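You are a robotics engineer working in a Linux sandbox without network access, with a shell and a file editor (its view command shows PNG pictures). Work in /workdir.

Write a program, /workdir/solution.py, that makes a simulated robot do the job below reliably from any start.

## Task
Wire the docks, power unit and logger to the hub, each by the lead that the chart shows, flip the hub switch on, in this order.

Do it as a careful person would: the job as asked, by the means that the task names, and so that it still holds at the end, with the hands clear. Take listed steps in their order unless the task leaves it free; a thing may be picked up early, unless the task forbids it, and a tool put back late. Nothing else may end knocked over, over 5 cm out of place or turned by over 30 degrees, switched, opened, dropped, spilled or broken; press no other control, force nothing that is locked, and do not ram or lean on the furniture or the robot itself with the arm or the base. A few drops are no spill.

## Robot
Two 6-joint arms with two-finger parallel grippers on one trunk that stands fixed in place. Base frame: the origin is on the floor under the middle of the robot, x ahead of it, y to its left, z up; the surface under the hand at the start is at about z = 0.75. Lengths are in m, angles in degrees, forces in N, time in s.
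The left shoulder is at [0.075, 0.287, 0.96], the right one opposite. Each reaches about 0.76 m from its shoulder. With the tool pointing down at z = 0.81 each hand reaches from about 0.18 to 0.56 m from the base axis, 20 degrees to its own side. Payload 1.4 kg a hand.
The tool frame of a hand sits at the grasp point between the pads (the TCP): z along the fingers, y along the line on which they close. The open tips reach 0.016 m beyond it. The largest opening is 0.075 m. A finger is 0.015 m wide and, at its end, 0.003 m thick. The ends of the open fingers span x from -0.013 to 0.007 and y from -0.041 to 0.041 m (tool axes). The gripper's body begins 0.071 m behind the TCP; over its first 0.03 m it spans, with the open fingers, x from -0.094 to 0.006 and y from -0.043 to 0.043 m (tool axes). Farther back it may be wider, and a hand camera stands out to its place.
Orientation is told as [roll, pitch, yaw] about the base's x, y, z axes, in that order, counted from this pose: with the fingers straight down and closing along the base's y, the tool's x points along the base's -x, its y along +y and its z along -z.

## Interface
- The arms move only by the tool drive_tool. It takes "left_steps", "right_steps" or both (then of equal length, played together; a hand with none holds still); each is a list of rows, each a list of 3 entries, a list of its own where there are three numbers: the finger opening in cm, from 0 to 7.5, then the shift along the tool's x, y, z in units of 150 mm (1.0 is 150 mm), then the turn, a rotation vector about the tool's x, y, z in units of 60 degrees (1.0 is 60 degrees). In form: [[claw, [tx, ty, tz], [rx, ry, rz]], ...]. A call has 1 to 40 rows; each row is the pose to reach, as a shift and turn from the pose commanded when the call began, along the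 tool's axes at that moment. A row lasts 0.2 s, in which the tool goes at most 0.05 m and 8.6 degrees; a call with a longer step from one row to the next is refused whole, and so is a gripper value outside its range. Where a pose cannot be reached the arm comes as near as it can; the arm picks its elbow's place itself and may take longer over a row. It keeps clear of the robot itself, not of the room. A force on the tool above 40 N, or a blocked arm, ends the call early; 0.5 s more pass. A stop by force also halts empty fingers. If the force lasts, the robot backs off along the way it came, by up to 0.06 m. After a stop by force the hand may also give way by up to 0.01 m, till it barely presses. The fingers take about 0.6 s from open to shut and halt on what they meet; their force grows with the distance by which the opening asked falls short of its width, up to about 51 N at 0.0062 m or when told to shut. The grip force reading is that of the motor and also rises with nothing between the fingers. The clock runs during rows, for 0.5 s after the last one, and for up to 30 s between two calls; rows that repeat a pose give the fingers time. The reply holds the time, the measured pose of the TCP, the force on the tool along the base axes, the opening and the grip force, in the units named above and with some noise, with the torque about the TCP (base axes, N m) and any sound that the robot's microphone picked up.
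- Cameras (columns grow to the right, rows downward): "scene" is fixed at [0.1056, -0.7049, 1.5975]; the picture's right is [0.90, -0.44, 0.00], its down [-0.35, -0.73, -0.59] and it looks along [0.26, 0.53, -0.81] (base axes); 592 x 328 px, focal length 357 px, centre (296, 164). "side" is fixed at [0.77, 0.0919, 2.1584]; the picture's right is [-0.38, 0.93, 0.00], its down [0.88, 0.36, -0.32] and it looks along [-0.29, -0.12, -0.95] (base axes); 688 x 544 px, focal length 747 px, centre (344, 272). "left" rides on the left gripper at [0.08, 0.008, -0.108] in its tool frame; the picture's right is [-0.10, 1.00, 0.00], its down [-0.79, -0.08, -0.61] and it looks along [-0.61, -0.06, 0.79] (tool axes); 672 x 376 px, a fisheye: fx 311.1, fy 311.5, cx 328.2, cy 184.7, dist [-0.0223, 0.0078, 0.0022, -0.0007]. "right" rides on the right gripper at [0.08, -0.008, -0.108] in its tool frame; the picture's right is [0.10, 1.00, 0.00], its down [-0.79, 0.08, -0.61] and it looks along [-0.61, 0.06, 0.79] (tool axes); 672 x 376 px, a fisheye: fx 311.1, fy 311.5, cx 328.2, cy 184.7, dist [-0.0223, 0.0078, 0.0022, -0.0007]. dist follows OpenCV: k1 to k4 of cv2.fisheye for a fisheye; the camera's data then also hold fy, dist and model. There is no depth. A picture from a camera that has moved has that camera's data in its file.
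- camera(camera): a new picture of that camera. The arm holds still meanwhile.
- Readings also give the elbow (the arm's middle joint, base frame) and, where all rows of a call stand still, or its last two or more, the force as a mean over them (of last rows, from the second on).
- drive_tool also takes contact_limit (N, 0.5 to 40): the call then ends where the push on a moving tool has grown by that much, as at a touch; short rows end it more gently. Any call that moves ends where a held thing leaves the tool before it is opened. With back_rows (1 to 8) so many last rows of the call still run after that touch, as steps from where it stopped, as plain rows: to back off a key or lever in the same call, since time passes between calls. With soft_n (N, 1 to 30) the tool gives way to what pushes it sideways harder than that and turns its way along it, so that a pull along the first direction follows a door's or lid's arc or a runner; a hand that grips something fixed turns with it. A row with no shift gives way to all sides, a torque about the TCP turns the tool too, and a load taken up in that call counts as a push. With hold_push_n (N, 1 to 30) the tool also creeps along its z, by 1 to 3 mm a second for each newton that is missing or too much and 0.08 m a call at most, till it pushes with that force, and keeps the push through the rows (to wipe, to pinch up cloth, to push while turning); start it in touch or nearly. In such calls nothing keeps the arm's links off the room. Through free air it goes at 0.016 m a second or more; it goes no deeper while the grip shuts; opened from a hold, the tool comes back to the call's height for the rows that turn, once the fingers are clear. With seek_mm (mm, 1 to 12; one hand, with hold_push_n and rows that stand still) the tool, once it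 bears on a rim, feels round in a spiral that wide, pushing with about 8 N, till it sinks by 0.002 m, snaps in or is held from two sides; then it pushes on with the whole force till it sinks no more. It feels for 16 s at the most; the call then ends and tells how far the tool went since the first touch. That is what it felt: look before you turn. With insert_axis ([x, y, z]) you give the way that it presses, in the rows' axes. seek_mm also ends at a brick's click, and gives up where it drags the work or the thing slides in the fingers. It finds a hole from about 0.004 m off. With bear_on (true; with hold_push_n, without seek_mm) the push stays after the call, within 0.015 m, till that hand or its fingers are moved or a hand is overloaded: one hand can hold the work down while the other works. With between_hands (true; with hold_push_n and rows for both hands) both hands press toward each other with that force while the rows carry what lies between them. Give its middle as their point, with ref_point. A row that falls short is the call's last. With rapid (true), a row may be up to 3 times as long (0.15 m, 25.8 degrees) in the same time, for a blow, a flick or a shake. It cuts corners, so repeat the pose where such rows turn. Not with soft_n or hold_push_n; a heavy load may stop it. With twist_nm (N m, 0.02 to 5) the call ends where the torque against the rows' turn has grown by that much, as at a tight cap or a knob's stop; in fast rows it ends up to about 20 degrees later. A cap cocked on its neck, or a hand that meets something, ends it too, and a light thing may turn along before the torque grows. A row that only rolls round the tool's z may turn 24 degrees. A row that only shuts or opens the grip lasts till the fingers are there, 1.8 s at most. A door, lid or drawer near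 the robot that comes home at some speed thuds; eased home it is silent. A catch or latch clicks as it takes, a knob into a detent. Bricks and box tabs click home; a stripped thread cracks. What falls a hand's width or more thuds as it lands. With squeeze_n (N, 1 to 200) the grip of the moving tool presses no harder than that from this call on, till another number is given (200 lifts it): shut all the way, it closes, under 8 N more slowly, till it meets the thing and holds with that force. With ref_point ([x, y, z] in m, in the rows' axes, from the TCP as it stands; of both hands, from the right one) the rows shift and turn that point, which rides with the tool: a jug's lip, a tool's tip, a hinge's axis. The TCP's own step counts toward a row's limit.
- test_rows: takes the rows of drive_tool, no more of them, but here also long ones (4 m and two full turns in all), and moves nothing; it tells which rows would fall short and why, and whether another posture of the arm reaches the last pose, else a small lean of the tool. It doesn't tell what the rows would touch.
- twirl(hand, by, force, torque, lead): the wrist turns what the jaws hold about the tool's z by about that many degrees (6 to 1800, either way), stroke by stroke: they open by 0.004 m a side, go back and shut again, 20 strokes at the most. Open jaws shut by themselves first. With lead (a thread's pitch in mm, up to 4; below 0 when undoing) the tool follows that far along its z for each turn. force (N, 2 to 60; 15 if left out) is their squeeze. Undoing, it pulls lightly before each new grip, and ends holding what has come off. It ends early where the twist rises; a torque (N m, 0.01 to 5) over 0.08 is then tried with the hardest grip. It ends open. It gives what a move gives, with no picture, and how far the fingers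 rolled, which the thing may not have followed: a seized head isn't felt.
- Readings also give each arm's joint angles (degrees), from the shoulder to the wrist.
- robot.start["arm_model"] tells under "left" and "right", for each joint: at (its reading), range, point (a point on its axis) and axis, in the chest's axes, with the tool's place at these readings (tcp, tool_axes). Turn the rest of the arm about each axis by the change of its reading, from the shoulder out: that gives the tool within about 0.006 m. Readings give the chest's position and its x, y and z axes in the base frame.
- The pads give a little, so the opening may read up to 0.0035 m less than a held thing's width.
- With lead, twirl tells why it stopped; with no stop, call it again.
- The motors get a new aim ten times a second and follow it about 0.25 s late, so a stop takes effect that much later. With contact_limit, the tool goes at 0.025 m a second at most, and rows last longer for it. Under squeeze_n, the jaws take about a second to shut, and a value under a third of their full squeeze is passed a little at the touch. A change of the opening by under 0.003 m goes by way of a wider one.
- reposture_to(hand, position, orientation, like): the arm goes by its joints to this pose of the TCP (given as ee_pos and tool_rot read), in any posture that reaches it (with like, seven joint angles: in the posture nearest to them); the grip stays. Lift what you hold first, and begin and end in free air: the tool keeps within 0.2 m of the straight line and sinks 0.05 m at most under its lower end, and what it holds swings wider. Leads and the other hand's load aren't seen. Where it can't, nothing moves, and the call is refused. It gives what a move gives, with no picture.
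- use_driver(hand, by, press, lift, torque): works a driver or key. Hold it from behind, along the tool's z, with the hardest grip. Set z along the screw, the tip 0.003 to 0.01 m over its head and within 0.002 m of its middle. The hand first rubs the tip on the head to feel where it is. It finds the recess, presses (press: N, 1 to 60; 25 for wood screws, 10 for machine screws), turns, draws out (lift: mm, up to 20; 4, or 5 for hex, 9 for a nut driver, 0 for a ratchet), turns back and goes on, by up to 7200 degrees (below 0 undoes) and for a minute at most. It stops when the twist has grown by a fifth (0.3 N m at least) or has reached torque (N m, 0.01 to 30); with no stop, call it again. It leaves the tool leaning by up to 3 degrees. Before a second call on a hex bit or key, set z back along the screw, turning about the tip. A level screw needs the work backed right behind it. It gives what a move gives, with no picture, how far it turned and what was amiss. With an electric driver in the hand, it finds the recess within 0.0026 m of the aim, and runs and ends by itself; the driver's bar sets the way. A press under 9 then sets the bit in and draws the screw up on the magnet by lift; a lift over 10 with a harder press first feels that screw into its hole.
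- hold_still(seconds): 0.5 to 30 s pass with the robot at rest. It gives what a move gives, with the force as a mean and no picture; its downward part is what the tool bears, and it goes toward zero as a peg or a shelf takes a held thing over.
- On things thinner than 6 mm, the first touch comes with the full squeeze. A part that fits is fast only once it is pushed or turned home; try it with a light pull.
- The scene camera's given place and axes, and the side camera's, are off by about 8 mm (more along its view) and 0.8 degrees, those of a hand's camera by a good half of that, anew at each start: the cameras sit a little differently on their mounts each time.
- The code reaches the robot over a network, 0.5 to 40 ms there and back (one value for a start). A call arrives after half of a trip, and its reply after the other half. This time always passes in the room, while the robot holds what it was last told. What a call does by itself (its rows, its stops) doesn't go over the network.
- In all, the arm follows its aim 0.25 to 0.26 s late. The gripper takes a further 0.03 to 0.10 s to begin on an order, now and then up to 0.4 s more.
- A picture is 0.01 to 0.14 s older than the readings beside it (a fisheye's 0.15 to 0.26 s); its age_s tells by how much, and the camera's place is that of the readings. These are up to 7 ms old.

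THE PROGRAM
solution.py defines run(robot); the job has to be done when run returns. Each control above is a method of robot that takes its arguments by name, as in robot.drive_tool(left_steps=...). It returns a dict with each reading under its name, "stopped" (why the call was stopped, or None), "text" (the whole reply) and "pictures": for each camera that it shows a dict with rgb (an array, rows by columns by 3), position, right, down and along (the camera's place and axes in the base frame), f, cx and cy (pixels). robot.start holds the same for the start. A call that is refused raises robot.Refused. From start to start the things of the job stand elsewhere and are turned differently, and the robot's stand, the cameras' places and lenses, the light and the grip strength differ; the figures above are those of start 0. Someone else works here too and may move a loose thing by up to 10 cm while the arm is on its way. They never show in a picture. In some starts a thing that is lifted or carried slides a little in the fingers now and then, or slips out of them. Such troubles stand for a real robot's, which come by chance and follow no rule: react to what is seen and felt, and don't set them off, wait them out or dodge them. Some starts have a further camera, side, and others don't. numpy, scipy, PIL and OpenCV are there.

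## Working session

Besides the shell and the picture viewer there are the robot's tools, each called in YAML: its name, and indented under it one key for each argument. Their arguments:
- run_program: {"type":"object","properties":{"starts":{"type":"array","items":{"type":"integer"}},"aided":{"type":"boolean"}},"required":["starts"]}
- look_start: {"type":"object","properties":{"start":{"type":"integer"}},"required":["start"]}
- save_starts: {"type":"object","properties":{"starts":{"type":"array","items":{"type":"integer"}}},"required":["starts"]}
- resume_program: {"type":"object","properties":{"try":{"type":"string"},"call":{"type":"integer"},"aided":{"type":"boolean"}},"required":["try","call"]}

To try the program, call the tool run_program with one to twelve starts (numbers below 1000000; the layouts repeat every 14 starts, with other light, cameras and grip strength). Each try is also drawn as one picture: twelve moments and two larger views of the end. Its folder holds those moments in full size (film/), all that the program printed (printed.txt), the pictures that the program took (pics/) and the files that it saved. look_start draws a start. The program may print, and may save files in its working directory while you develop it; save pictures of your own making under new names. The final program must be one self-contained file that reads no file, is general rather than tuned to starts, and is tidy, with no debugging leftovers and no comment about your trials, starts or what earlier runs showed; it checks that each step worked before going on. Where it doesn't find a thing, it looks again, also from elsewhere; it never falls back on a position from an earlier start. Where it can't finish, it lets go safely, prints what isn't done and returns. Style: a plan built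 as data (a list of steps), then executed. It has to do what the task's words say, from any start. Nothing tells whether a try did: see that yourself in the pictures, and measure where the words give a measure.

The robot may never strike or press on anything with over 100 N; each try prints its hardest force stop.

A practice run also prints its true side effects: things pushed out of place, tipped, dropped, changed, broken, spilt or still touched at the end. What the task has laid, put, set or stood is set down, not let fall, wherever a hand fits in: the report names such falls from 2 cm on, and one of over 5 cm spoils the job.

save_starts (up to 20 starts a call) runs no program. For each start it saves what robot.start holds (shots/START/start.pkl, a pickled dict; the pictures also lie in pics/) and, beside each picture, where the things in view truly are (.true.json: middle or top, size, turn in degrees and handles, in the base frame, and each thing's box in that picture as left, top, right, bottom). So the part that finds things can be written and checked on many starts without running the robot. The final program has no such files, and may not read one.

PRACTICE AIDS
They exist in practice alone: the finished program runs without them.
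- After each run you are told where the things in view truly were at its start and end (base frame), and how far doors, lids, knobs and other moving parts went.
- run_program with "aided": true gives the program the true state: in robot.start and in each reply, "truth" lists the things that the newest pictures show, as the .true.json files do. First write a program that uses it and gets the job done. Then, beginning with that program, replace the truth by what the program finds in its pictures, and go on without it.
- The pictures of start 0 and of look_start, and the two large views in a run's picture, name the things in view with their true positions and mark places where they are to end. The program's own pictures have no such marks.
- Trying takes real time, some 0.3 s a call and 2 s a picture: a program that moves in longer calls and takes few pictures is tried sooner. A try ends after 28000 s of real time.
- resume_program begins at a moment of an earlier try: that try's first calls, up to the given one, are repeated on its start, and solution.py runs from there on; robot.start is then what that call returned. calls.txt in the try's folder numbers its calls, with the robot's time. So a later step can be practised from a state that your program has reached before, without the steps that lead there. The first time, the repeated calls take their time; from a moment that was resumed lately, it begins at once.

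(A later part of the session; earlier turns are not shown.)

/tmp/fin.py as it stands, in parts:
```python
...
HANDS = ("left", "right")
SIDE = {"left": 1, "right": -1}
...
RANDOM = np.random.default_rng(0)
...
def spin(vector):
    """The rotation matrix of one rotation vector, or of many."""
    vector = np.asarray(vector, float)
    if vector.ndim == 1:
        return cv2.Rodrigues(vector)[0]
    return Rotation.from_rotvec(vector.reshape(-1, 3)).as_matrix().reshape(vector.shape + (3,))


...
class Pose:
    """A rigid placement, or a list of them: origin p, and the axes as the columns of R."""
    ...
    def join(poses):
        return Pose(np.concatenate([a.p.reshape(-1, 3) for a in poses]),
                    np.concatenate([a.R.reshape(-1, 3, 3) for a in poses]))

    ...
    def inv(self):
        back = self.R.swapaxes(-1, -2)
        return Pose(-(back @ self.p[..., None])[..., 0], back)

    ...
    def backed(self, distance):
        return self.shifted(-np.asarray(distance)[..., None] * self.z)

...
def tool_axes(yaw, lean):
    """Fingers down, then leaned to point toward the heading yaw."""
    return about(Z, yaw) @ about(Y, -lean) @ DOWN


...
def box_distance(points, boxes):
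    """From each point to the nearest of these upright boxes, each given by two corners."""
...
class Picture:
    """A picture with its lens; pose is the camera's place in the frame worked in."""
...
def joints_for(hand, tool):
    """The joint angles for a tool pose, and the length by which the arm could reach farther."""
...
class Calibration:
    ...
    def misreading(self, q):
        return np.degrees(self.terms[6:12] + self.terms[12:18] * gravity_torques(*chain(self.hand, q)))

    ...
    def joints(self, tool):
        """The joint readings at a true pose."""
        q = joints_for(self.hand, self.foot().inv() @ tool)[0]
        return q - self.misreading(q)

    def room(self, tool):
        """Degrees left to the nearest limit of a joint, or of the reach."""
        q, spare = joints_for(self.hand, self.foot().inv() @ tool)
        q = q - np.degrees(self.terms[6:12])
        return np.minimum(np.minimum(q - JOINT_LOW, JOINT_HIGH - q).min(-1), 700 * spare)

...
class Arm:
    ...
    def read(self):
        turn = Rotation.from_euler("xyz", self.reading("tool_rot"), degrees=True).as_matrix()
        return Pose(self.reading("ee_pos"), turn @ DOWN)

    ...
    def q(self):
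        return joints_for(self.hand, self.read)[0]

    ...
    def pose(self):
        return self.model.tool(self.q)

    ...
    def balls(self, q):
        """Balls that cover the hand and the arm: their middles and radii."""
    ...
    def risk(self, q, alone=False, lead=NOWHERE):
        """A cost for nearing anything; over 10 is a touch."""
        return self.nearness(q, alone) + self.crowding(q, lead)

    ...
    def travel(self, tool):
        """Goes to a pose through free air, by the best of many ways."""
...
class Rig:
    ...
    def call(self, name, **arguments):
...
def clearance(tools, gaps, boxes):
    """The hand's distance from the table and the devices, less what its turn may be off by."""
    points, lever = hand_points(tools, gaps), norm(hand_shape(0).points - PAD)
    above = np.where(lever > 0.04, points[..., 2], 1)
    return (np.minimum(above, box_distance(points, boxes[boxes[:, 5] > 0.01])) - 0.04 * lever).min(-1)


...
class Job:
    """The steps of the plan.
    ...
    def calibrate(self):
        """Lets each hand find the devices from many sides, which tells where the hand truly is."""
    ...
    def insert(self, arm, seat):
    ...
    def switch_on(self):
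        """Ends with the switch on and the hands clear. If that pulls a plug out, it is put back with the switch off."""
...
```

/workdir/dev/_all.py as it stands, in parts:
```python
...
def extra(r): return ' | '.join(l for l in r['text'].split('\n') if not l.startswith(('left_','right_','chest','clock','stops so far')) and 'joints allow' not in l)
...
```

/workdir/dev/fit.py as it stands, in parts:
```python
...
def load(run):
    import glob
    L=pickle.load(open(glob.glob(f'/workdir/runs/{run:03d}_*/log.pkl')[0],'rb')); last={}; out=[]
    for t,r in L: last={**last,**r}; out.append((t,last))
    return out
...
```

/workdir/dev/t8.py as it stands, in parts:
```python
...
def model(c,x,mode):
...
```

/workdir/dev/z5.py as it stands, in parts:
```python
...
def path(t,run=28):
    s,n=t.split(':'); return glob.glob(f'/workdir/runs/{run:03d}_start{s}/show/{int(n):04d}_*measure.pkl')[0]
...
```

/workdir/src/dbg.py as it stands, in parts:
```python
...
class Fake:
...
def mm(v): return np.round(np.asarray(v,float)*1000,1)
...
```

run_program:
  starts: [100,106]
  aided: true

```text
start 100: the program ran to its end; ended at 338 s after 120 calls; force stops 0; side effects: none; picture: runs/044_start100/film.png
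truly, at the start (base frame, m): red lead middle [0.317, 0.222, 0.752]; red plug middle [0.365, 0.065, 0.754], turned -163.0 degrees; red plug middle [0.27, 0.378, 0.754], turned 14.0 degrees; yellow lead middle [0.251, -0.175, 0.752]; yellow plug middle [0.265, -0.011, 0.754], turned -5.0 degrees; yellow plug middle [0.238, -0.339, 0.754], turned 175.0 degrees; green lead middle [0.306, 0.115, 0.753]; green plug middle [0.312, -0.05, 0.754], turned -178.0 degrees; green plug middle [0.31, 0.279, 0.755], turned -3.0 degrees; blue lead middle [0.33, -0.307, 0.752]; blue plug middle [0.336, -0.142, 0.754], turned -2.0 degrees; blue plug middle [0.323, -0.471, 0.754], turned 178.0 degrees; black lead middle [0.428, 0.124, 0.753]; black plug middle [0.405, -0.039, 0.755], turned 172.0 degrees; black plug middle [0.452, 0.288, 0.755], turned -8.0 degrees; white lead middle [0.417, -0.269, 0.753]
truly, at the end (base frame, m): red lead middle [0.317, 0.222, 0.752]; red plug middle [0.365, 0.065, 0.754], turned -163.0 degrees; yellow lead middle [0.251, -0.175, 0.752]; yellow plug middle [0.265, -0.011, 0.754], turned -5.0 degrees; yellow plug middle [0.238, -0.339, 0.754], turned 175.0 degrees; green lead middle [0.306, 0.115, 0.753]; green plug middle [0.312, -0.05, 0.754], turned -178.0 degrees; green plug middle [0.31, 0.279, 0.755], turned -3.0 degrees; blue lead middle [0.33, -0.307, 0.752]; blue plug middle [0.336, -0.142, 0.754], turned -2.0 degrees; blue plug middle [0.323, -0.471, 0.754], turned 178.0 degrees; black lead middle [0.428, 0.124, 0.753]; black plug middle [0.405, -0.039, 0.755], turned 172.0 degrees; black plug middle [0.452, 0.288, 0.755], turned -8.0 degrees; white lead middle [0.417, -0.269, 0.753]; white plug middle [0.426, -0.103, 0.756], turned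 -3.0 degrees
right 16 []
right 16 []
switched
scene 16 []
right 16 []
left 16 []
side 16 []
right 16 []
scene 16 []
right 16 []
left 16 []
side 16 []
scene 16 []
right 16 []
left 16 []
side 16 []

start 106: the program ran to its end; ended at 338 s after 120 calls; force stops 0; side effects: none; picture: runs/044_start106/film.png
truly, at the start (base frame, m): red lead middle [0.29, 0.063, 0.752]; red plug middle [0.308, -0.1, 0.754], turned -173.0 degrees; red plug middle [0.271, 0.226, 0.754], turned 6.0 degrees; yellow lead middle [0.236, -0.393, 0.752]; yellow plug middle [0.272, -0.232, 0.754], turned -12.0 degrees; yellow plug middle [0.202, -0.553, 0.754], turned 168.0 degrees; green lead middle [0.333, 0.218, 0.752]; green plug middle [0.387, 0.063, 0.754], turned -161.0 degrees; green plug middle [0.281, 0.373, 0.754], turned 19.0 degrees; blue lead middle [0.209, -0.232, 0.753]; blue plug middle [0.177, -0.071, 0.754], turned 11.0 degrees; blue plug middle [0.241, -0.393, 0.755], turned -168.0 degrees; black lead middle [0.261, 0.131, 0.753]; black plug middle [0.282, -0.033, 0.755], turned -175.0 degrees; black plug middle [0.234, 0.294, 0.755], turned 10.0 degrees; white lead middle [0.325, -0.333, 0.753]
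truly, at the end (base frame, m): red lead middle [0.29, 0.063, 0.752]; red plug middle [0.308, -0.1, 0.754], turned -173.0 degrees; red plug middle [0.271, 0.226, 0.754], turned 6.0 degrees; yellow lead middle [0.236, -0.393, 0.752]; yellow plug middle [0.272, -0.232, 0.754], turned -12.0 degrees; yellow plug middle [0.202, -0.553, 0.754], turned 168.0 degrees; green lead middle [0.333, 0.218, 0.752]; green plug middle [0.387, 0.063, 0.754], turned -161.0 degrees; green plug middle [0.281, 0.373, 0.754], turned 19.0 degrees; blue lead middle [0.209, -0.232, 0.753]; blue plug middle [0.241, -0.393, 0.755], turned -168.0 degrees; black lead middle [0.261, 0.131, 0.753]; black plug middle [0.282, -0.033, 0.755], turned -175.0 degrees; white lead middle [0.325, -0.333, 0.753]; white plug middle [0.329, -0.166, 0.756], turned -1.0 degrees; white plug middle [0.322, -0.5, 0.756], turned 179.0 degrees
right 16 []
right 16 []
switched
scene 16 []
right 16 []
left 16 []
side 16 []
right 16 []
scene 16 []
right 16 []
left 16 []
side 16 []
scene 16 []
right 16 []
left 16 []
side 16 []
```

```bash
cd /workdir; for s in shots/*; do ls $s/pics | grep -c side | tr '\n' ' '; echo -n "$s; "; done; echo; for s in runs/041*; do echo -n "$s "; ls $s/pics | grep -c side; done; cat /tmp/fin.py > solution.py; cat >> solution.py <<'EOF'


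def run(robot):
    job = Job(robot)
    job.calibrate()
    def hide():
        best = 0
        for k in range(14):
            for hand in HANDS:
                arm, s = job.arms[hand], SIDE[hand]
                tools = Pose(RANDOM.uniform([-0.2, 0.03, 0.06], [-0.1, 0.3, 0.12], (300, 3)) * [1, s, 1], tool_axes(RANDOM.uniform(-90, 90, 300), RANDOM.uniform(0, 60, 300)))
                ok = np.flatnonzero((arm.model.room(tools) > 5) & (arm.risk(arm.model.joints(tools)) < 1))
                with suppress(Trouble, IndexError):
                    arm.travel(tools[ok[0]])
            for cam in robot.start["pictures"]:
                t = job.rig.call("camera", camera=cam)["truth"]
            other = [i for i in t if not any(w in str(i.get("name")) for w in ("lead", "plug"))]
            print(k, len(t), [i["name"] for i in other], [i for i in other if "switch" in i["name"]])
            if any("switch" in i["name"] for i in other):
                for _ in range(10):
                    robot.hold_still(seconds=30)
                return
    job.switch_on()
    print("switched")
    hide()
EOF
```

```text
3 shots/0; 3 shots/1; 3 shots/10; 3 shots/11; 3 shots/12; 3 shots/13; 3 shots/2; 3 shots/3; 3 shots/31; 3 shots/4; 3 shots/41; 3 shots/5; 3 shots/6; 3 shots/7; 3 shots/8; 3 shots/9; 
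runs/041_start100 2
runs/041_start101 2
runs/041_start102 2
runs/041_start103 2
runs/041_start104 2
runs/041_start105 2
runs/041_start106 2
```

View /workdir/runs/041_start104/film.png

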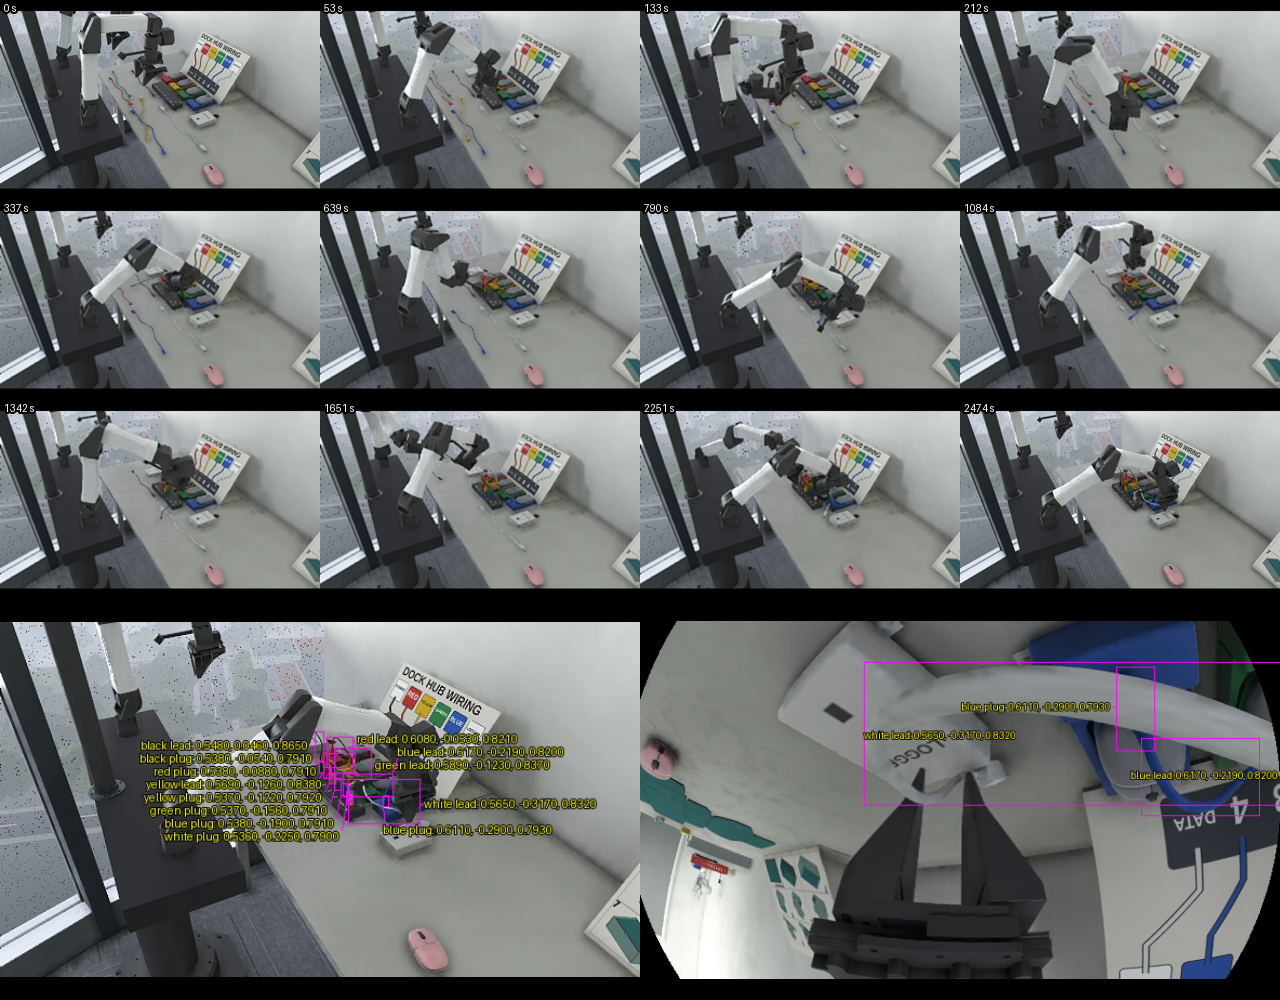

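```bash
cd /workdir; cp bak/final_1.py solution.py; cd runs/041_start104; ls film; ls pics | grep png | sort -n | tr '\n' ' '; echo; tail -150 calls.txt | awk '{printf "%s %s %s | ", $1,$2,$4}'; cat pics/$(ls pics | grep json | sort -n | tail -1)
```

```text
00_0s.png
01_53s.png
02_133s.png
03_212s.png
04_337s.png
05_639s.png
06_790s.png
07_1084s.png
08_1342s.png
09_1651s.png
10_2251s.png
11_2474s.png
000_left.png 000_right.png 000_scene.png 000_side.png 008_left.png 011_left.png 015_left.png 019_left.png 022_left.png 026_left.png 029_left.png 033_left.png 036_left.png 042_right.png 046_right.png 049_right.png 053_right.png 056_right.png 060_right.png 063_right.png 067_right.png 070_right.png 077_right.png 081_right.png 085_right.png 110_right.png 111_left.png 123_left.png 124_right.png 137_left.png 138_right.png 166_left.png 167_right.png 198_right.png 201_right.png 207_right.png 224_right.png 225_left.png 241_left.png 242_right.png 254_left.png 255_right.png 283_right.png 289_right.png 294_right.png 321_right.png 322_left.png 360_left.png 363_left.png 371_right.png 387_right.png 388_left.png 400_left.png 401_right.png 410_left.png 411_right.png 427_right.png 428_left.png 438_right.png 439_left.png 466_right.png 469_right.png 472_right.png 494_right.png 495_left.png 510_left.png 511_right.png 521_left.png 522_right.png 551_left.png 556_left.png 561_left.png 584_left.png 585_right.png 598_right.png 599_left.png 613_right.png 614_left.png 639_right.png 642_right.png 647_right.png 673_right.png 674_left.png 700_right.png 704_right.png 709_right.png 726_right.png 729_right.png 735_right.png 742_right.png 745_right.png 750_right.png 757_right.png 760_right.png 763_right.png 766_right.png 772_right.png 775_right.png 780_right.png 783_right.png 788_right.png 795_left.png 801_right.png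 808_right.png 838_right.png 839_left.png 844_right.png 845_left.png 869_right.png 872_right.png 877_right.png 900_right.png 905_right.png 910_right.png 921_right.png 924_right.png 929_right.png 943_right.png 948_right.png 953_right.png 958_right.png 961_right.png 966_right.png 969_right.png 974_right.png 977_right.png 983_right.png 986_right.png 993_left.png 1000_right.png 1007_right.png 1037_right.png 1038_left.png 1041_right.png 1042_left.png 1068_right.png 1071_right.png 1076_right.png 1090_right.png 1093_right.png 1098_right.png 1111_right.png 1114_right.png 1119_right.png 1130_right.png 1135_right.png 1141_right.png 1144_right.png 1149_right.png 1154_right.png 1159_right.png 1162_right.png 1167_right.png 1170_right.png 1177_left.png 1184_right.png 1214_right.png 1215_left.png 1218_right.png 1219_left.png 1245_right.png 1248_right.png 1253_right.png 1272_right.png 1273_left.png 1286_left.png 1287_right.png 1296_left.png 1297_right.png 1312_right.png 1313_left.png 1322_right.png 1323_left.png 1349_right.png 1350_left.png 1353_right.png 1354_left.png 1387_right.png 1388_left.png 1424_right.png 1425_left.png 1455_right.png 1460_right.png 1465_right.png 1472_right.png 1496_right.png 1497_left.png 1510_left.png 1511_right.png 1522_left.png 1523_right.png 1545_left.png 1548_left.png 1553_left.png 1571_left.png 1572_right.png 1588_right.png 1589_left.png 1598_right.png 1599_left.png 1625_right.png 1628_right.png 1631_right.png 1636_right.png 1662_right.png 1663_left.png 1667_right.png 1668_left.png 1673_right.png 1674_left.png 1687_left.png 1688_right.png 1697_left.png 1698_right.png 1713_right.png 1714_left.png 1723_right.png 1724_left.png 1744_right.png 1745_left.png 1770_right.png 1771_left.png 1794_right.png 1795_left.png 1822_right.png 1823_left.png 1858_right.png 1859_left.png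 1888_right.png 1889_left.png 1918_right.png 1919_left.png 1944_right.png 1945_left.png 1989_right.png 1990_left.png 2020_right.png 2021_left.png 2046_right.png 2047_left.png 2079_right.png 2080_left.png 2103_right.png 2104_left.png 2131_right.png 2132_left.png 2173_right.png 2176_right.png 2182_left.png 2200_left.png 2201_right.png 2214_right.png 2215_left.png 2222_right.png 2223_left.png 2267_right.png 2270_right.png 
2123 2382.8 test_rows | 2124 2385.3 drive_tool | 2125 2385.4 test_rows | 2126 2388.2 drive_tool | 2127 2388.2 camera | 2128 2388.3 camera | 2129 2389.1 test_rows | 2130 2391.4 drive_tool | 2131 2391.4 test_rows | 2132 2393.3 drive_tool | 2133 2393.4 test_rows | 2134 2395.3 drive_tool | 2135 2395.3 test_rows | 2136 2397.4 drive_tool | 2137 2398.6 drive_tool | 2138 2400.2 drive_tool | 2139 2400.2 test_rows | 2140 2401.6 drive_tool | 2141 2401.6 camera | 2142 2401.7 camera | 2143 2402.7 test_rows | 2144 2405.4 drive_tool | 2145 2405.4 test_rows | 2146 2407.9 drive_tool | 2147 2408.1 test_rows | 2148 2410.2 drive_tool | 2149 2410.3 camera | 2150 2410.4 camera | 2151 2411.8 test_rows | 2152 2414.0 drive_tool | 2153 2414.0 test_rows | 2154 2416.1 drive_tool | 2155 2416.2 test_rows | 2156 2418.3 drive_tool | 2157 2418.3 test_rows | 2158 2420.4 drive_tool | 2159 2420.4 test_rows | 2160 2422.2 drive_tool | 2161 2422.2 test_rows | 2162 2423.1 drive_tool | 2163 2423.2 test_rows | 2164 2424.1 drive_tool | 2165 2424.1 test_rows | 2166 2428.9 drive_tool | 2167 2428.9 test_rows | 2168 2429.8 drive_tool | 2169 2429.8 test_rows | 2170 2430.8 drive_tool | 2171 2430.8 test_rows | 2172 2431.7 drive_tool | 2173 2431.8 test_rows | 2174 2433.1 drive_tool | 2175 2433.1 test_rows | 2176 2434.0 drive_tool | 2177 2435.6 drive_tool | 2178 2437.1 drive_tool | 2179 2437.1 test_rows |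 2180 2440.3 drive_tool | 2181 2440.3 test_rows | 2182 2441.5 drive_tool | 2183 2442.6 drive_tool | 2184 2442.6 test_rows | 2185 2443.5 drive_tool | 2186 2443.6 test_rows | 2187 2445.4 drive_tool | 2188 2445.5 test_rows | 2189 2446.8 drive_tool | 2190 2446.9 test_rows | 2191 2450.7 drive_tool | 2192 2450.8 test_rows | 2193 2455.3 drive_tool | 2194 2455.4 camera | 2195 2456.1 test_rows | 2196 2458.0 drive_tool | 2197 2458.0 camera | 2198 2458.6 test_rows | 2199 2459.3 drive_tool | 2200 2459.5 test_rows | 2201 2463.9 drive_tool | 2202 2464.0 test_rows | 2203 2464.1 test_rows | 2204 2464.3 test_rows | 2205 2464.4 test_rows | 2206 2464.4 test_rows | 2207 2464.6 test_rows | 2208 2464.7 test_rows | 2209 2464.8 test_rows | 2210 2465.0 test_rows | 2211 2465.1 test_rows | 2212 2465.3 test_rows | 2213 2465.5 test_rows | 2214 2465.6 test_rows | 2215 2465.7 test_rows | 2216 2465.9 test_rows | 2217 2466.0 test_rows | 2218 2466.1 test_rows | 2219 2466.3 test_rows | 2220 2466.5 test_rows | 2221 2466.6 test_rows | 2222 2466.8 test_rows | 2223 2466.9 test_rows | 2224 2467.0 test_rows | 2225 2467.2 test_rows | 2226 2467.4 test_rows | 2227 2467.5 test_rows | 2228 2467.7 test_rows | 2229 2467.8 test_rows | 2230 2467.9 test_rows | 2231 2468.1 test_rows | 2232 2468.2 test_rows | 2233 2468.3 test_rows | 2234 2468.5 test_rows | 2235 2468.7 test_rows | 2236 2468.8 test_rows | 2237 2468.9 test_rows | 2238 2469.1 test_rows | 2239 2469.2 test_rows | 2240 2469.3 test_rows | 2241 2469.5 test_rows | 2242 2469.6 test_rows | 2243 2469.8 test_rows | 2244 2469.9 test_rows | 2245 2470.0 test_rows | 2246 2470.2 test_rows | 2247 2470.3 test_rows | 2248 2470.4 test_rows | 2249 2470.6 test_rows | 2250 2470.8 test_rows | 2251 2470.9 test_rows | 2252 2471.1 test_rows | 2253 2471.2 test_rows | 2254 2471.3 test_rows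 | 2255 2471.4 test_rows | 2256 2471.6 test_rows | 2257 2471.7 test_rows | 2258 2471.8 test_rows | 2259 2471.9 test_rows | 2260 2472.1 test_rows | 2261 2472.2 test_rows | 2262 2472.3 test_rows | 2263 2472.4 test_rows | 2264 2472.7 test_rows | 2265 2472.8 test_rows | 2266 2472.9 test_rows | 2267 2473.0 test_rows | 2268 2473.2 test_rows | 2269 2473.3 test_rows | 2270 2473.4 test_rows | 2271 2473.5 test_rows | 2272 2473.7 test_rows | {"position": [0.6424, -0.3636, 0.9699], "right": [0.8661, -0.476, 0.1525], "down": [-0.4992, -0.8088, 0.311], "along": [-0.0247, -0.3455, -0.9381], "f": 311.1, "cx": 328.2, "cy": 184.7, "fy": 311.5, "dist": [-0.0223, 0.0078, 0.0022, -0.0007], "model": "fisheye", "age_s": 0.206}
```

```bash
cd /workdir/dev; cat > pics.py <<'EOF'
import sys,glob,cv2,numpy as np
d=f'/workdir/runs/{sys.argv[1]}/pics'; ims=[]; cols=3
for n in sys.argv[2:]:
    f=glob.glob(f'{d}/{int(n):03d}_*.png')[0]; im=cv2.imread(f)[:,60:-60]; im=cv2.resize(im,(552,376)); cv2.putText(im,f.split('/')[-1],(3,16),0,0.6,(0,255,255),2); ims.append(im)
while len(ims)%cols: ims.append(ims[0]*0)
cv2.imwrite('/workdir/view/a.png',np.vstack([np.hstack(ims[i:i+cols]) for i in range(0,len(ims),cols)]))
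EOF
python3 pics.py 041_start104 704 709 735 750 910 929 1076 2267 2270
```

```text
(no output)
```

View /workdir/view/a.png

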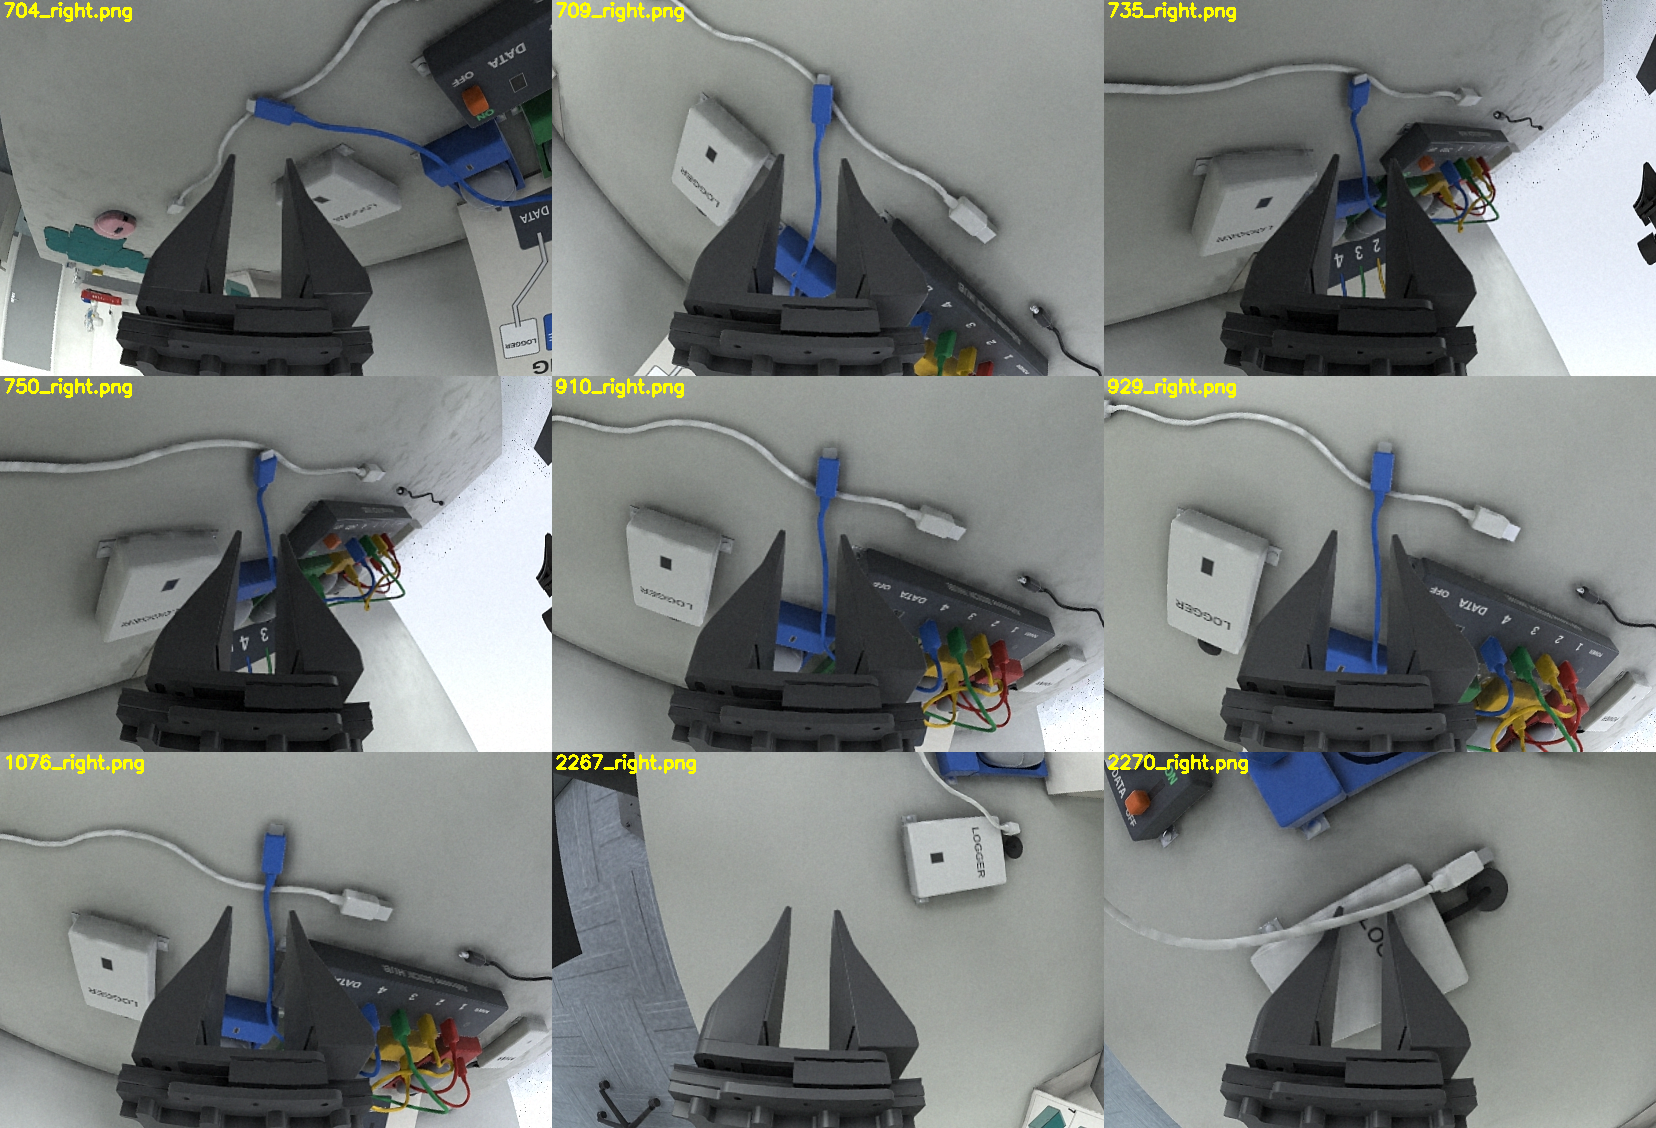

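```bash
cd /workdir/dev; cp -r ../src /tmp/srcx; cat > rb.py <<'EOF'
# rebuild the calibration of a try that has no log, from its pictures
import sys,glob,json,os,pickle,cv2,numpy as np,importlib.util,tempfile
os.system("cd /workdir/src; cat [a-z]_*.py dbg.py > /tmp/dbgbuild.py")
os.chdir(tempfile.mkdtemp())
spec=importlib.util.spec_from_file_location('s','/tmp/dbgbuild.py'); S=importlib.util.module_from_spec(spec); spec.loader.exec_module(S)
from scipy.spatial.transform import Rotation
def data(f):
    d=json.load(open(f[:-4]+'.json')); d['rgb']=cv2.imread(f)[...,::-1].copy(); return d
def build(run,start,upto=75):
    robot=S.Fake(start); job=S.Job(robot)
    fs=sorted(glob.glob(f'/workdir/runs/{run}_start{start}/pics/*.png'),key=lambda f:int(os.path.basename(f).split('_')[0]))
    def look(f):
        hand=f[:-4].split('_')[-1]; arm=job.arms[hand]; d=data(f)
        tool=S.Picture(d).given@arm.model.mount.inv()
        job.rig.readings[hand+'_ee_pos']=tool.p; job.rig.readings[hand+'_tool_rot']=Rotation.from_matrix(tool.R@S.DOWN).as_euler('xyz',degrees=True)
        arm.aim=arm.read
        robot.next={'pictures':{hand:d},'text':''}; return arm,arm.look()
    for f in fs:
        n=int(os.path.basename(f).split('_')[0])
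        if 0<n<=upto: look(f)
    return job,lambda n:look([f for f in fs if int(os.path.basename(f).split('_')[0])==n][0])
EOF
cat > /tmp/q1.py <<'EOF'
import sys; sys.path.insert(0,'/workdir/dev')
from rb import *
job,look=build('041',104)
names=['hub','red','yel','grn','blue','pwr','log','m1','m2','m3','m4','knob','chart','sh1','sh2','mc1','mc2']
for h,a in job.arms.items(): print(h,len(a.model.sightings),S.mm(a.model.terms[18:21]))
for n in (709,735,750,877,910,929,1076,1098,1119,1253,2270):
    job.rig.readings['right_finger_gap']=0.025
    arm,p=look(n); arm.opening=0.025
    t=arm.pose.backed(-0.06 if n<2000 else 0); q=arm.model.joints(t)
    m,r=arm.balls(q)
    D=np.array([S.box_distance(m,b[None])-r for b in S.FIXTURES]); D[13:15]=1
    o=np.dstack(np.unravel_index(np.argsort(D.ravel())[:5],D.shape))[0]
    print(n,p.quality,'tcp',S.mm(t.p),'z',t.z.round(2),'x',t.x.round(2),'q',q.round(),'room',arm.model.room(t).round(1),[(names[i],int(j),round(1000*D[i,j])) for i,j in o],'clear',S.mm(S.clearance(S.Pose.join([t]),np.array([0.025]),S.FIXTURES)))
EOF
echo
```

```text
(no output)
```

save_starts:
  starts: [104]

```text
shots/104: start.pkl, pics/000_scene.true.json, pics/000_right.true.json, pics/000_left.true.json, pics/000_side.true.json
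```

```bash
cd /workdir/dev; python3 /tmp/q1.py; awk '$1>=680 && $1<=735' ../runs/041_start104/calls.txt | awk '{printf "%s %s %s | ", $1,$2,$4}'
```

```text
left 9 [-70.   73.3   2.4]
right 9 [-53.1  68.6  -0.2]
709 (32, 0.62) tcp [ -66.2 -217.9   26.5] z [ 0.2  -0.39 -0.9 ] x [-0.89 -0.46  0.01] q [  4.  40. 103.  20. 115. -25.] room 45.3 [('knob', 4, 20), ('hub', 2, 30), ('hub', 4, 33), ('knob', 2, 36), ('log', 5, 37)] clear [11.8]
735 (73, 0.62) tcp [ -57.6 -234.7   28.1] z [ 0.14  0.65 -0.75] x [-0.87 -0.29 -0.41] q [-22.  54.  77.  52.  50. -52.] room 29.8 [('log', 6, 18), ('log', 7, 21), ('log', 5, 28), ('log', 8, 39), ('log', 1, 41)] clear [24.2]
750 (71, 0.65) tcp [ -51.8 -236.4   22.8] z [ 0.11  0.65 -0.75] x [-0.88 -0.28 -0.37] q [-22.  58.  72.  55.  50. -51.] room 30.5 [('log', 6, 10), ('log', 7, 12), ('log', 5, 22), ('log', 8, 30), ('log', 1, 32)] clear [16.]
877 (72, 0.63) tcp [ -69.1 -184.3   22.4] z [ 0.32  0.5  -0.8 ] x [-0.72 -0.42 -0.55] q [-13.  35. 111.  15.  56. -45.] room 36.3 [('hub', 0, 40), ('log', 6, 44), ('log', 7, 44), ('hub', 1, 45), ('hub', 5, 51)] clear [39.1]
910 (89, 0.75) tcp [ -68.4 -186.3   17.4] z [ 0.12 -0.01 -0.99] x [-0.95 -0.29 -0.12] q [ -1.  41.  98.  28.  91. -19.] room 59.7 [('hub', 1, 24), ('hub', 2, 26), ('knob', 2, 28), ('hub', 0, 37), ('knob', 4, 37)] clear [28.3]
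929 (101, 0.87) tcp [ -63.  -185.9   18.5] z [-0.15 -0.08 -0.99] x [-0.94 -0.3   0.17] q [  1.  56.  72.  55.  95. -18.] room 33.0 [('knob', 2, 14), ('hub', 2, 17), ('knob', 4, 17), ('hub', 1, 18), ('hub', 4, 30)] clear [14.8]
1076 (83, 0.71) tcp [ -86.  -171.6   14.9] z [ 0.08 -0.03 -1.  ] x [-0.98 -0.2  -0.07] q [  1.  40. 100.  29.  92. -11.] room 58.7 [('hub', 2, 23), ('hub', 1, 24), ('knob', 2, 28), ('knob', 4, 30), ('hub', 0, 39)] clear [21.8]
1098 (90, 0.85) tcp [ -81.4 -172.4   16.7] z [-0.21 -0.09 -0.97] x [-0.95 -0.2   0.22] q [  2.  56.  73.  57.  96. -10.] room 31.4 [('knob', 4, 8), ('hub', 2, 9), ('knob', 2, 11), ('hub', 1, 15), ('hub', 4, 22)] clear [5.1]
1119 (95, 0.74) tcp [ -84.7 -171.5   13.9] z [ 0.41  0.06 -0.91] x [-0.89 -0.21 -0.41] q [ -2.  29. 124.  -2.  87. -14.] room 51.2 [('hub', 1, 31), ('hub', 0, 37), ('hub', 2, 37), ('knob', 2, 45), ('knob', 1, 48)] clear [35.4]
1253 (85, 0.7) tcp [ -82.4 -175.5   15.5] z [ 0.08 -0.02 -1.  ] x [-0.97 -0.23 -0.07] q [  0.  41.  99.  30.  92. -13.] room 57.7 [('hub', 2, 23), ('hub', 1, 24), ('knob', 2, 28), ('knob', 4, 31), ('hub', 0, 39)] clear [22.4]
2270 (3, 0.14) tcp [ 106.3 -263.4   83.6] z [ 0.2   0.26 -0.94] x [0.53 0.78 0.33] q [-19.  79.  14.  75.  72. 105.] room 0.0 [('log', 5, 46), ('log', 0, 48), ('chart', 13, 54), ('mc2', 5, 57), ('mc2', 0, 57)] clear [39.9]
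680 785.9 drive_tool | 681 786.1 test_rows | 682 790.0 drive_tool | 683 790.0 camera | 684 790.7 test_rows | 685 792.8 drive_tool | 686 792.9 test_rows | 687 794.0 drive_tool | 688 794.2 test_rows | 689 797.1 drive_tool | 690 797.1 camera | 691 798.3 test_rows | 692 801.6 drive_tool | 693 801.6 camera | 694 804.4 test_rows | 695 805.7 drive_tool | 696 805.8 test_rows | 697 810.0 drive_tool | 698 810.1 camera | 699 810.8 test_rows | 700 812.8 drive_tool | 701 812.8 test_rows | 702 814.5 drive_tool | 703 814.6 test_rows | 704 817.4 drive_tool | 705 817.4 camera | 706 818.4 test_rows | 707 820.3 drive_tool | 708 820.3 camera | 709 821.2 test_rows | 710 824.8 drive_tool | 711 824.8 camera | 712 825.5 test_rows | 713 829.7 drive_tool | 714 829.7 camera | 715 831.3 test_rows | 716 832.4 drive_tool | 717 832.5 test_rows | 718 835.1 drive_tool | 719 835.1 camera | 720 835.9 test_rows | 721 838.8 drive_tool | 722 838.8 camera | 723 840.2 test_rows | 724 841.1 drive_tool | 725 841.3 test_rows | 726 845.8 drive_tool | 727 845.8 camera | 728 846.6 test_rows | 729 850.4 drive_tool | 730 850.4 camera | 731 852.1 test_rows | 732 853.1 drive_tool | 733 853.2 test_rows | 734 857.5 drive_tool | 735 857.5 camera | 
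```

```bash
cd /workdir/dev; cat > /tmp/q2.py <<'EOF'
import sys; sys.path.insert(0,'/workdir/dev')
from rb import *
job,look=build('041',104)
for n in (2223,2222,2267,2270):
    arm,p=look(n); q,sp=S.joints_for(arm.hand,arm.read)
    print(n,arm.hand,arm.read.p,q.round(1),S.mm(sp),'misread',arm.model.misreading(q).round(1),'terms',np.degrees(arm.model.terms[6:12]).round(1))
rows=[]
for d in sorted(glob.glob('/workdir/runs/03[78]_start*/log.pkl')):
    f=open(d,'rb')
    while True:
        try: n,name,a,r=pickle.load(f)
        except EOFError: break
        if name!='drive_tool': continue
        for h in S.HANDS:
            if h+'_steps' in a:
                turn=Rotation.from_euler("xyz",r[h+"_tool_rot"],degrees=True).as_matrix()
                q,sp=S.joints_for(h,S.Pose(r[h+'_ee_pos'],turn@S.DOWN)); j=np.array(r[h+'_joint angles'])
                rows.append((q[2],d.split('/')[3],n,h,q.round(1),j,S.mm(sp)))
rows.sort(key=lambda r:r[0])
print(len(rows))
for r in rows[:14]+rows[100:102]+rows[3000:3002]: print(*r[1:])
print(S.Fake(104).start['arm_model']['right'])
EOF
python3 /tmp/q2.py
```

```text
2223 left [ 0.4802 -0.123   0.8646] [ 39.   48.9  73.3  12.9  60.2 -28.8] 68.0 misread [ 0.5  0.4 -0.3  1.6  1.2  2.4] terms [ 0.5 -0.3 -0.6  1.5  1.2  2.4]
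2222 right [ 0.5341 -0.2176  0.8376] [ 11.2  30.  106.6   4.3  96.1   8. ] 160.4 misread [-0.1  0.   0.8  5.3 -0.8  0.2] terms [-0.1 -0.4  0.5  4.9 -0.8  0.2]
2267 right [ 0.4239 -0.4439  0.9278] [-35.9  32.6  80.6  71.   69.3  68. ] 85.2 misread [-0.1  0.   0.8  4.9 -0.8  0.2] terms [-0.1 -0.4  0.5  4.9 -0.8  0.2]
2270 right [ 0.6407 -0.4084  0.8429] [-19.4  79.3  13.8  75.1  72.3 105.2] -0.1 misread [-0.1  0.2  0.8  5.  -0.8  0.2] terms [-0.1 -0.4  0.5  4.9 -0.8  0.2]
8027
037_start36 1346 left [ 72.   78.1  14.9  87.2 116.  -92. ] [ 72.   76.7   0.   17.7  85.7 116.1 -92.1] 0.0
038_start33 1259 left [ 51.3  81.4  19.4  55.4  70.2 -37.6] [ 51.3  81.1   0.   20.   55.   70.2 -37.6] 0.6
038_start33 1265 left [ 51.3  81.8  21.   55.2  70.6 -37.1] [ 51.3  81.8   0.   20.9  55.2  70.5 -37.2] 1.0
038_start33 1268 left [ 51.4  81.7  21.5  54.6  70.3 -36.8] [ 51.4  82.4   0.   20.   55.4  70.3 -36.9] 1.2
038_start33 1270 left [ 51.3  81.5  22.   53.1  71.7 -37.3] [ 51.3  81.3   0.   22.4  52.9  71.7 -37.3] 1.3
038_start33 1261 left [ 51.   80.3  22.8  54.1  70.6 -37.5] [ 51.   80.7   0.   21.9  54.6  70.6 -37.5] 1.6
038_start33 1267 left [ 51.4  80.9  22.9  54.1  70.7 -36.9] [ 51.3  81.1   0.   22.5  54.3  70.7 -37. ] 1.6
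038_start33 1263 left [ 51.1  79.5  25.5  52.8  70.4 -37.8] [ 51.1  79.5   0.   25.7  52.8  70.4 -37.8] 2.7
038_start33 1086 right [ 58.   58.3  28.3  73.6 118.3  51.7] [ 58.   58.3   0.   28.3  73.6 118.2  51.6] 4.2
038_start31 839 right [ -1.5  64.2  28.7  86.   55.6 -83.6] [ -1.5  64.1   0.   28.7  85.9  55.6 -83.6] 4.4
037_start35 841 left [ 16.6  68.1  30.1  77.4  64.6 -75.9] [ 16.6  68.    0.   30.2  77.3  64.6 -75.9] 5.2
038_start33 1083 right [ 52.4  68.9  30.6  57.7 116.5  45.8] [ 52.4  68.8   0.   30.7  57.6 116.5  45.8] 5.5
038_start33 1071 left [ 16.   54.5  30.6  85.   65.8 -64.3] [ 16.   54.4   0.   30.8  84.9  65.8 -64.3] 5.5
037_start35 726 left [57.8 53.  30.6 51.3 88.4  3.7] [57.8 53.1  0.  30.5 51.4 88.4  3.7] 5.6
037_start29 570 right [ 40.8  67.6  44.3  34.2 118.2  31.9] [ 40.8  67.6   0.   44.4  34.  118.2  31.9] 18.3
037_start29 558 right [ 40.8  66.9  44.3  35.2 118.1  32.3] [ 40.8  66.9   0.   44.5  35.  118.1  32.2] 18.3
038_start50 24 left [ 59.3  28.6  92.2  48.8 104.1  45.2] [ 59.3  28.6   0.   92.3  48.8 104.   45.1] 116.4
037_start36 80 right [-1.3 48.  92.3 72.9 78.1 15.6] [-1.3 48.1  0.  92.2 72.9 78.2 15.6] 116.5
{'at': [0.07, 4.36, 0.0, 91.82, 82.93, 90.14, -0.16], 'range': [[-148.0, 173.0], [-88.0, 118.0], [0.0, 0.0], [2.0, 175.0], [-88.0, 88.0], [2.0, 178.0], [-118.0, 118.0]], 'point': [[0.06, -0.3, -0.0409], [0.08, -0.3, 0.0], [0.08, -0.3, 0.0], [0.1001, -0.2999, 0.2632], [0.3501, -0.2996, 0.2965], [0.3908, -0.2996, 0.2231], [0.3518, -0.2997, 0.1872]], 'axis': [[0.0, 0.0, 1.0], [-0.0012, 1.0, 0.0], [0.0, 0.0, 0.0], [-0.0012, 1.0, 0.0], [-0.0012, 1.0, 0.0], [-0.9999, -0.0012, -0.0156], [0.0156, -0.0025, -0.9999]], 'slides': [False, False, False, False, False, False, False], 'tcp': [0.3099, -0.3002, 0.0556], 'tool_axes': [[-0.9999, -0.0041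, -0.0156], [-0.004, 1.0, -0.0026], [0.0156, -0.0025, -0.9999]]}
```

```bash
cd /workdir/dev; cat > aims.py <<'EOF'
import sys; sys.path.insert(0,'/workdir/dev')
from rb import *
def read(r,h): return S.Pose(r[h+'_ee_pos'],Rotation.from_euler("xyz",r[h+"_tool_rot"],degrees=True).as_matrix()@S.DOWN)
def walk(d):
    f=open(d,'rb'); aim={}; out=[]
    while True:
        try: n,name,a,r=pickle.load(f)
        except EOFError: break
        if name!='drive_tool': continue
        for h in S.HANDS:
            if h+'_steps' in a:
                if h not in aim: aim[h]=None
                if aim[h] is None:
                    aim[h]=read(r,h) if False else START[h]
                rows=a[h+'_steps']; P=[aim[h]@S.Pose(0.15*np.array(w[1]),S.spin(np.radians(60*np.array(w[2])))) for w in rows]
                aim[h]=read(r,h) if r['stopped'] else P[-1]
                out.append((n,h,S.Pose.join(P),read(r,h),np.delete(r[h+'_joint angles'],2),r))
            elif h not in aim: START[h]=read(r,h)
    return out
START={}
def load(run,start):
    d=f'/workdir/runs/{run}_start{start}'
    for h in S.HANDS:
        j=json.load(open(f'{d}/pics/000_{h}.json')); j['rgb']=np.zeros((376,672,3),np.uint8)
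        START[h]=S.Picture(j).given
    # mount from a shot of the same start
    st=S.Fake(int(start)).start
    for h in S.HANDS: START[h]=read(st,h)
    return walk(d+'/log.pkl')
if __name__=='__main__':
    run,start,a,b=sys.argv[1:5]
    for n,h,P,R,j,r in load(run,start):
        if int(a)<=n<=int(b):
            q,sp=S.joints_for(h,P)
            print(n,h,len(P),'cmd',q[-1].round(1),'minq3',q[:,2].min().round(1),'meas-cmd',(j-q[-1]).round(1),S.mm(R.p-P.p[-1]),r[h+'_force'],S.extra(r)[:80])
EOF
echo
```

```text
(no output)
```

save_starts:
  starts: [33,36,50,34]

```text
shots/33: start.pkl, pics/000_scene.true.json, pics/000_right.true.json, pics/000_left.true.json, pics/000_side.true.json
shots/36: start.pkl, pics/000_scene.true.json, pics/000_right.true.json, pics/000_left.true.json, pics/000_side.true.json
shots/50: start.pkl, pics/000_scene.true.json, pics/000_right.true.json, pics/000_left.true.json, pics/000_side.true.json
shots/34: start.pkl, pics/000_scene.true.json, pics/000_right.true.json, pics/000_left.true.json, pics/000_side.true.json
```

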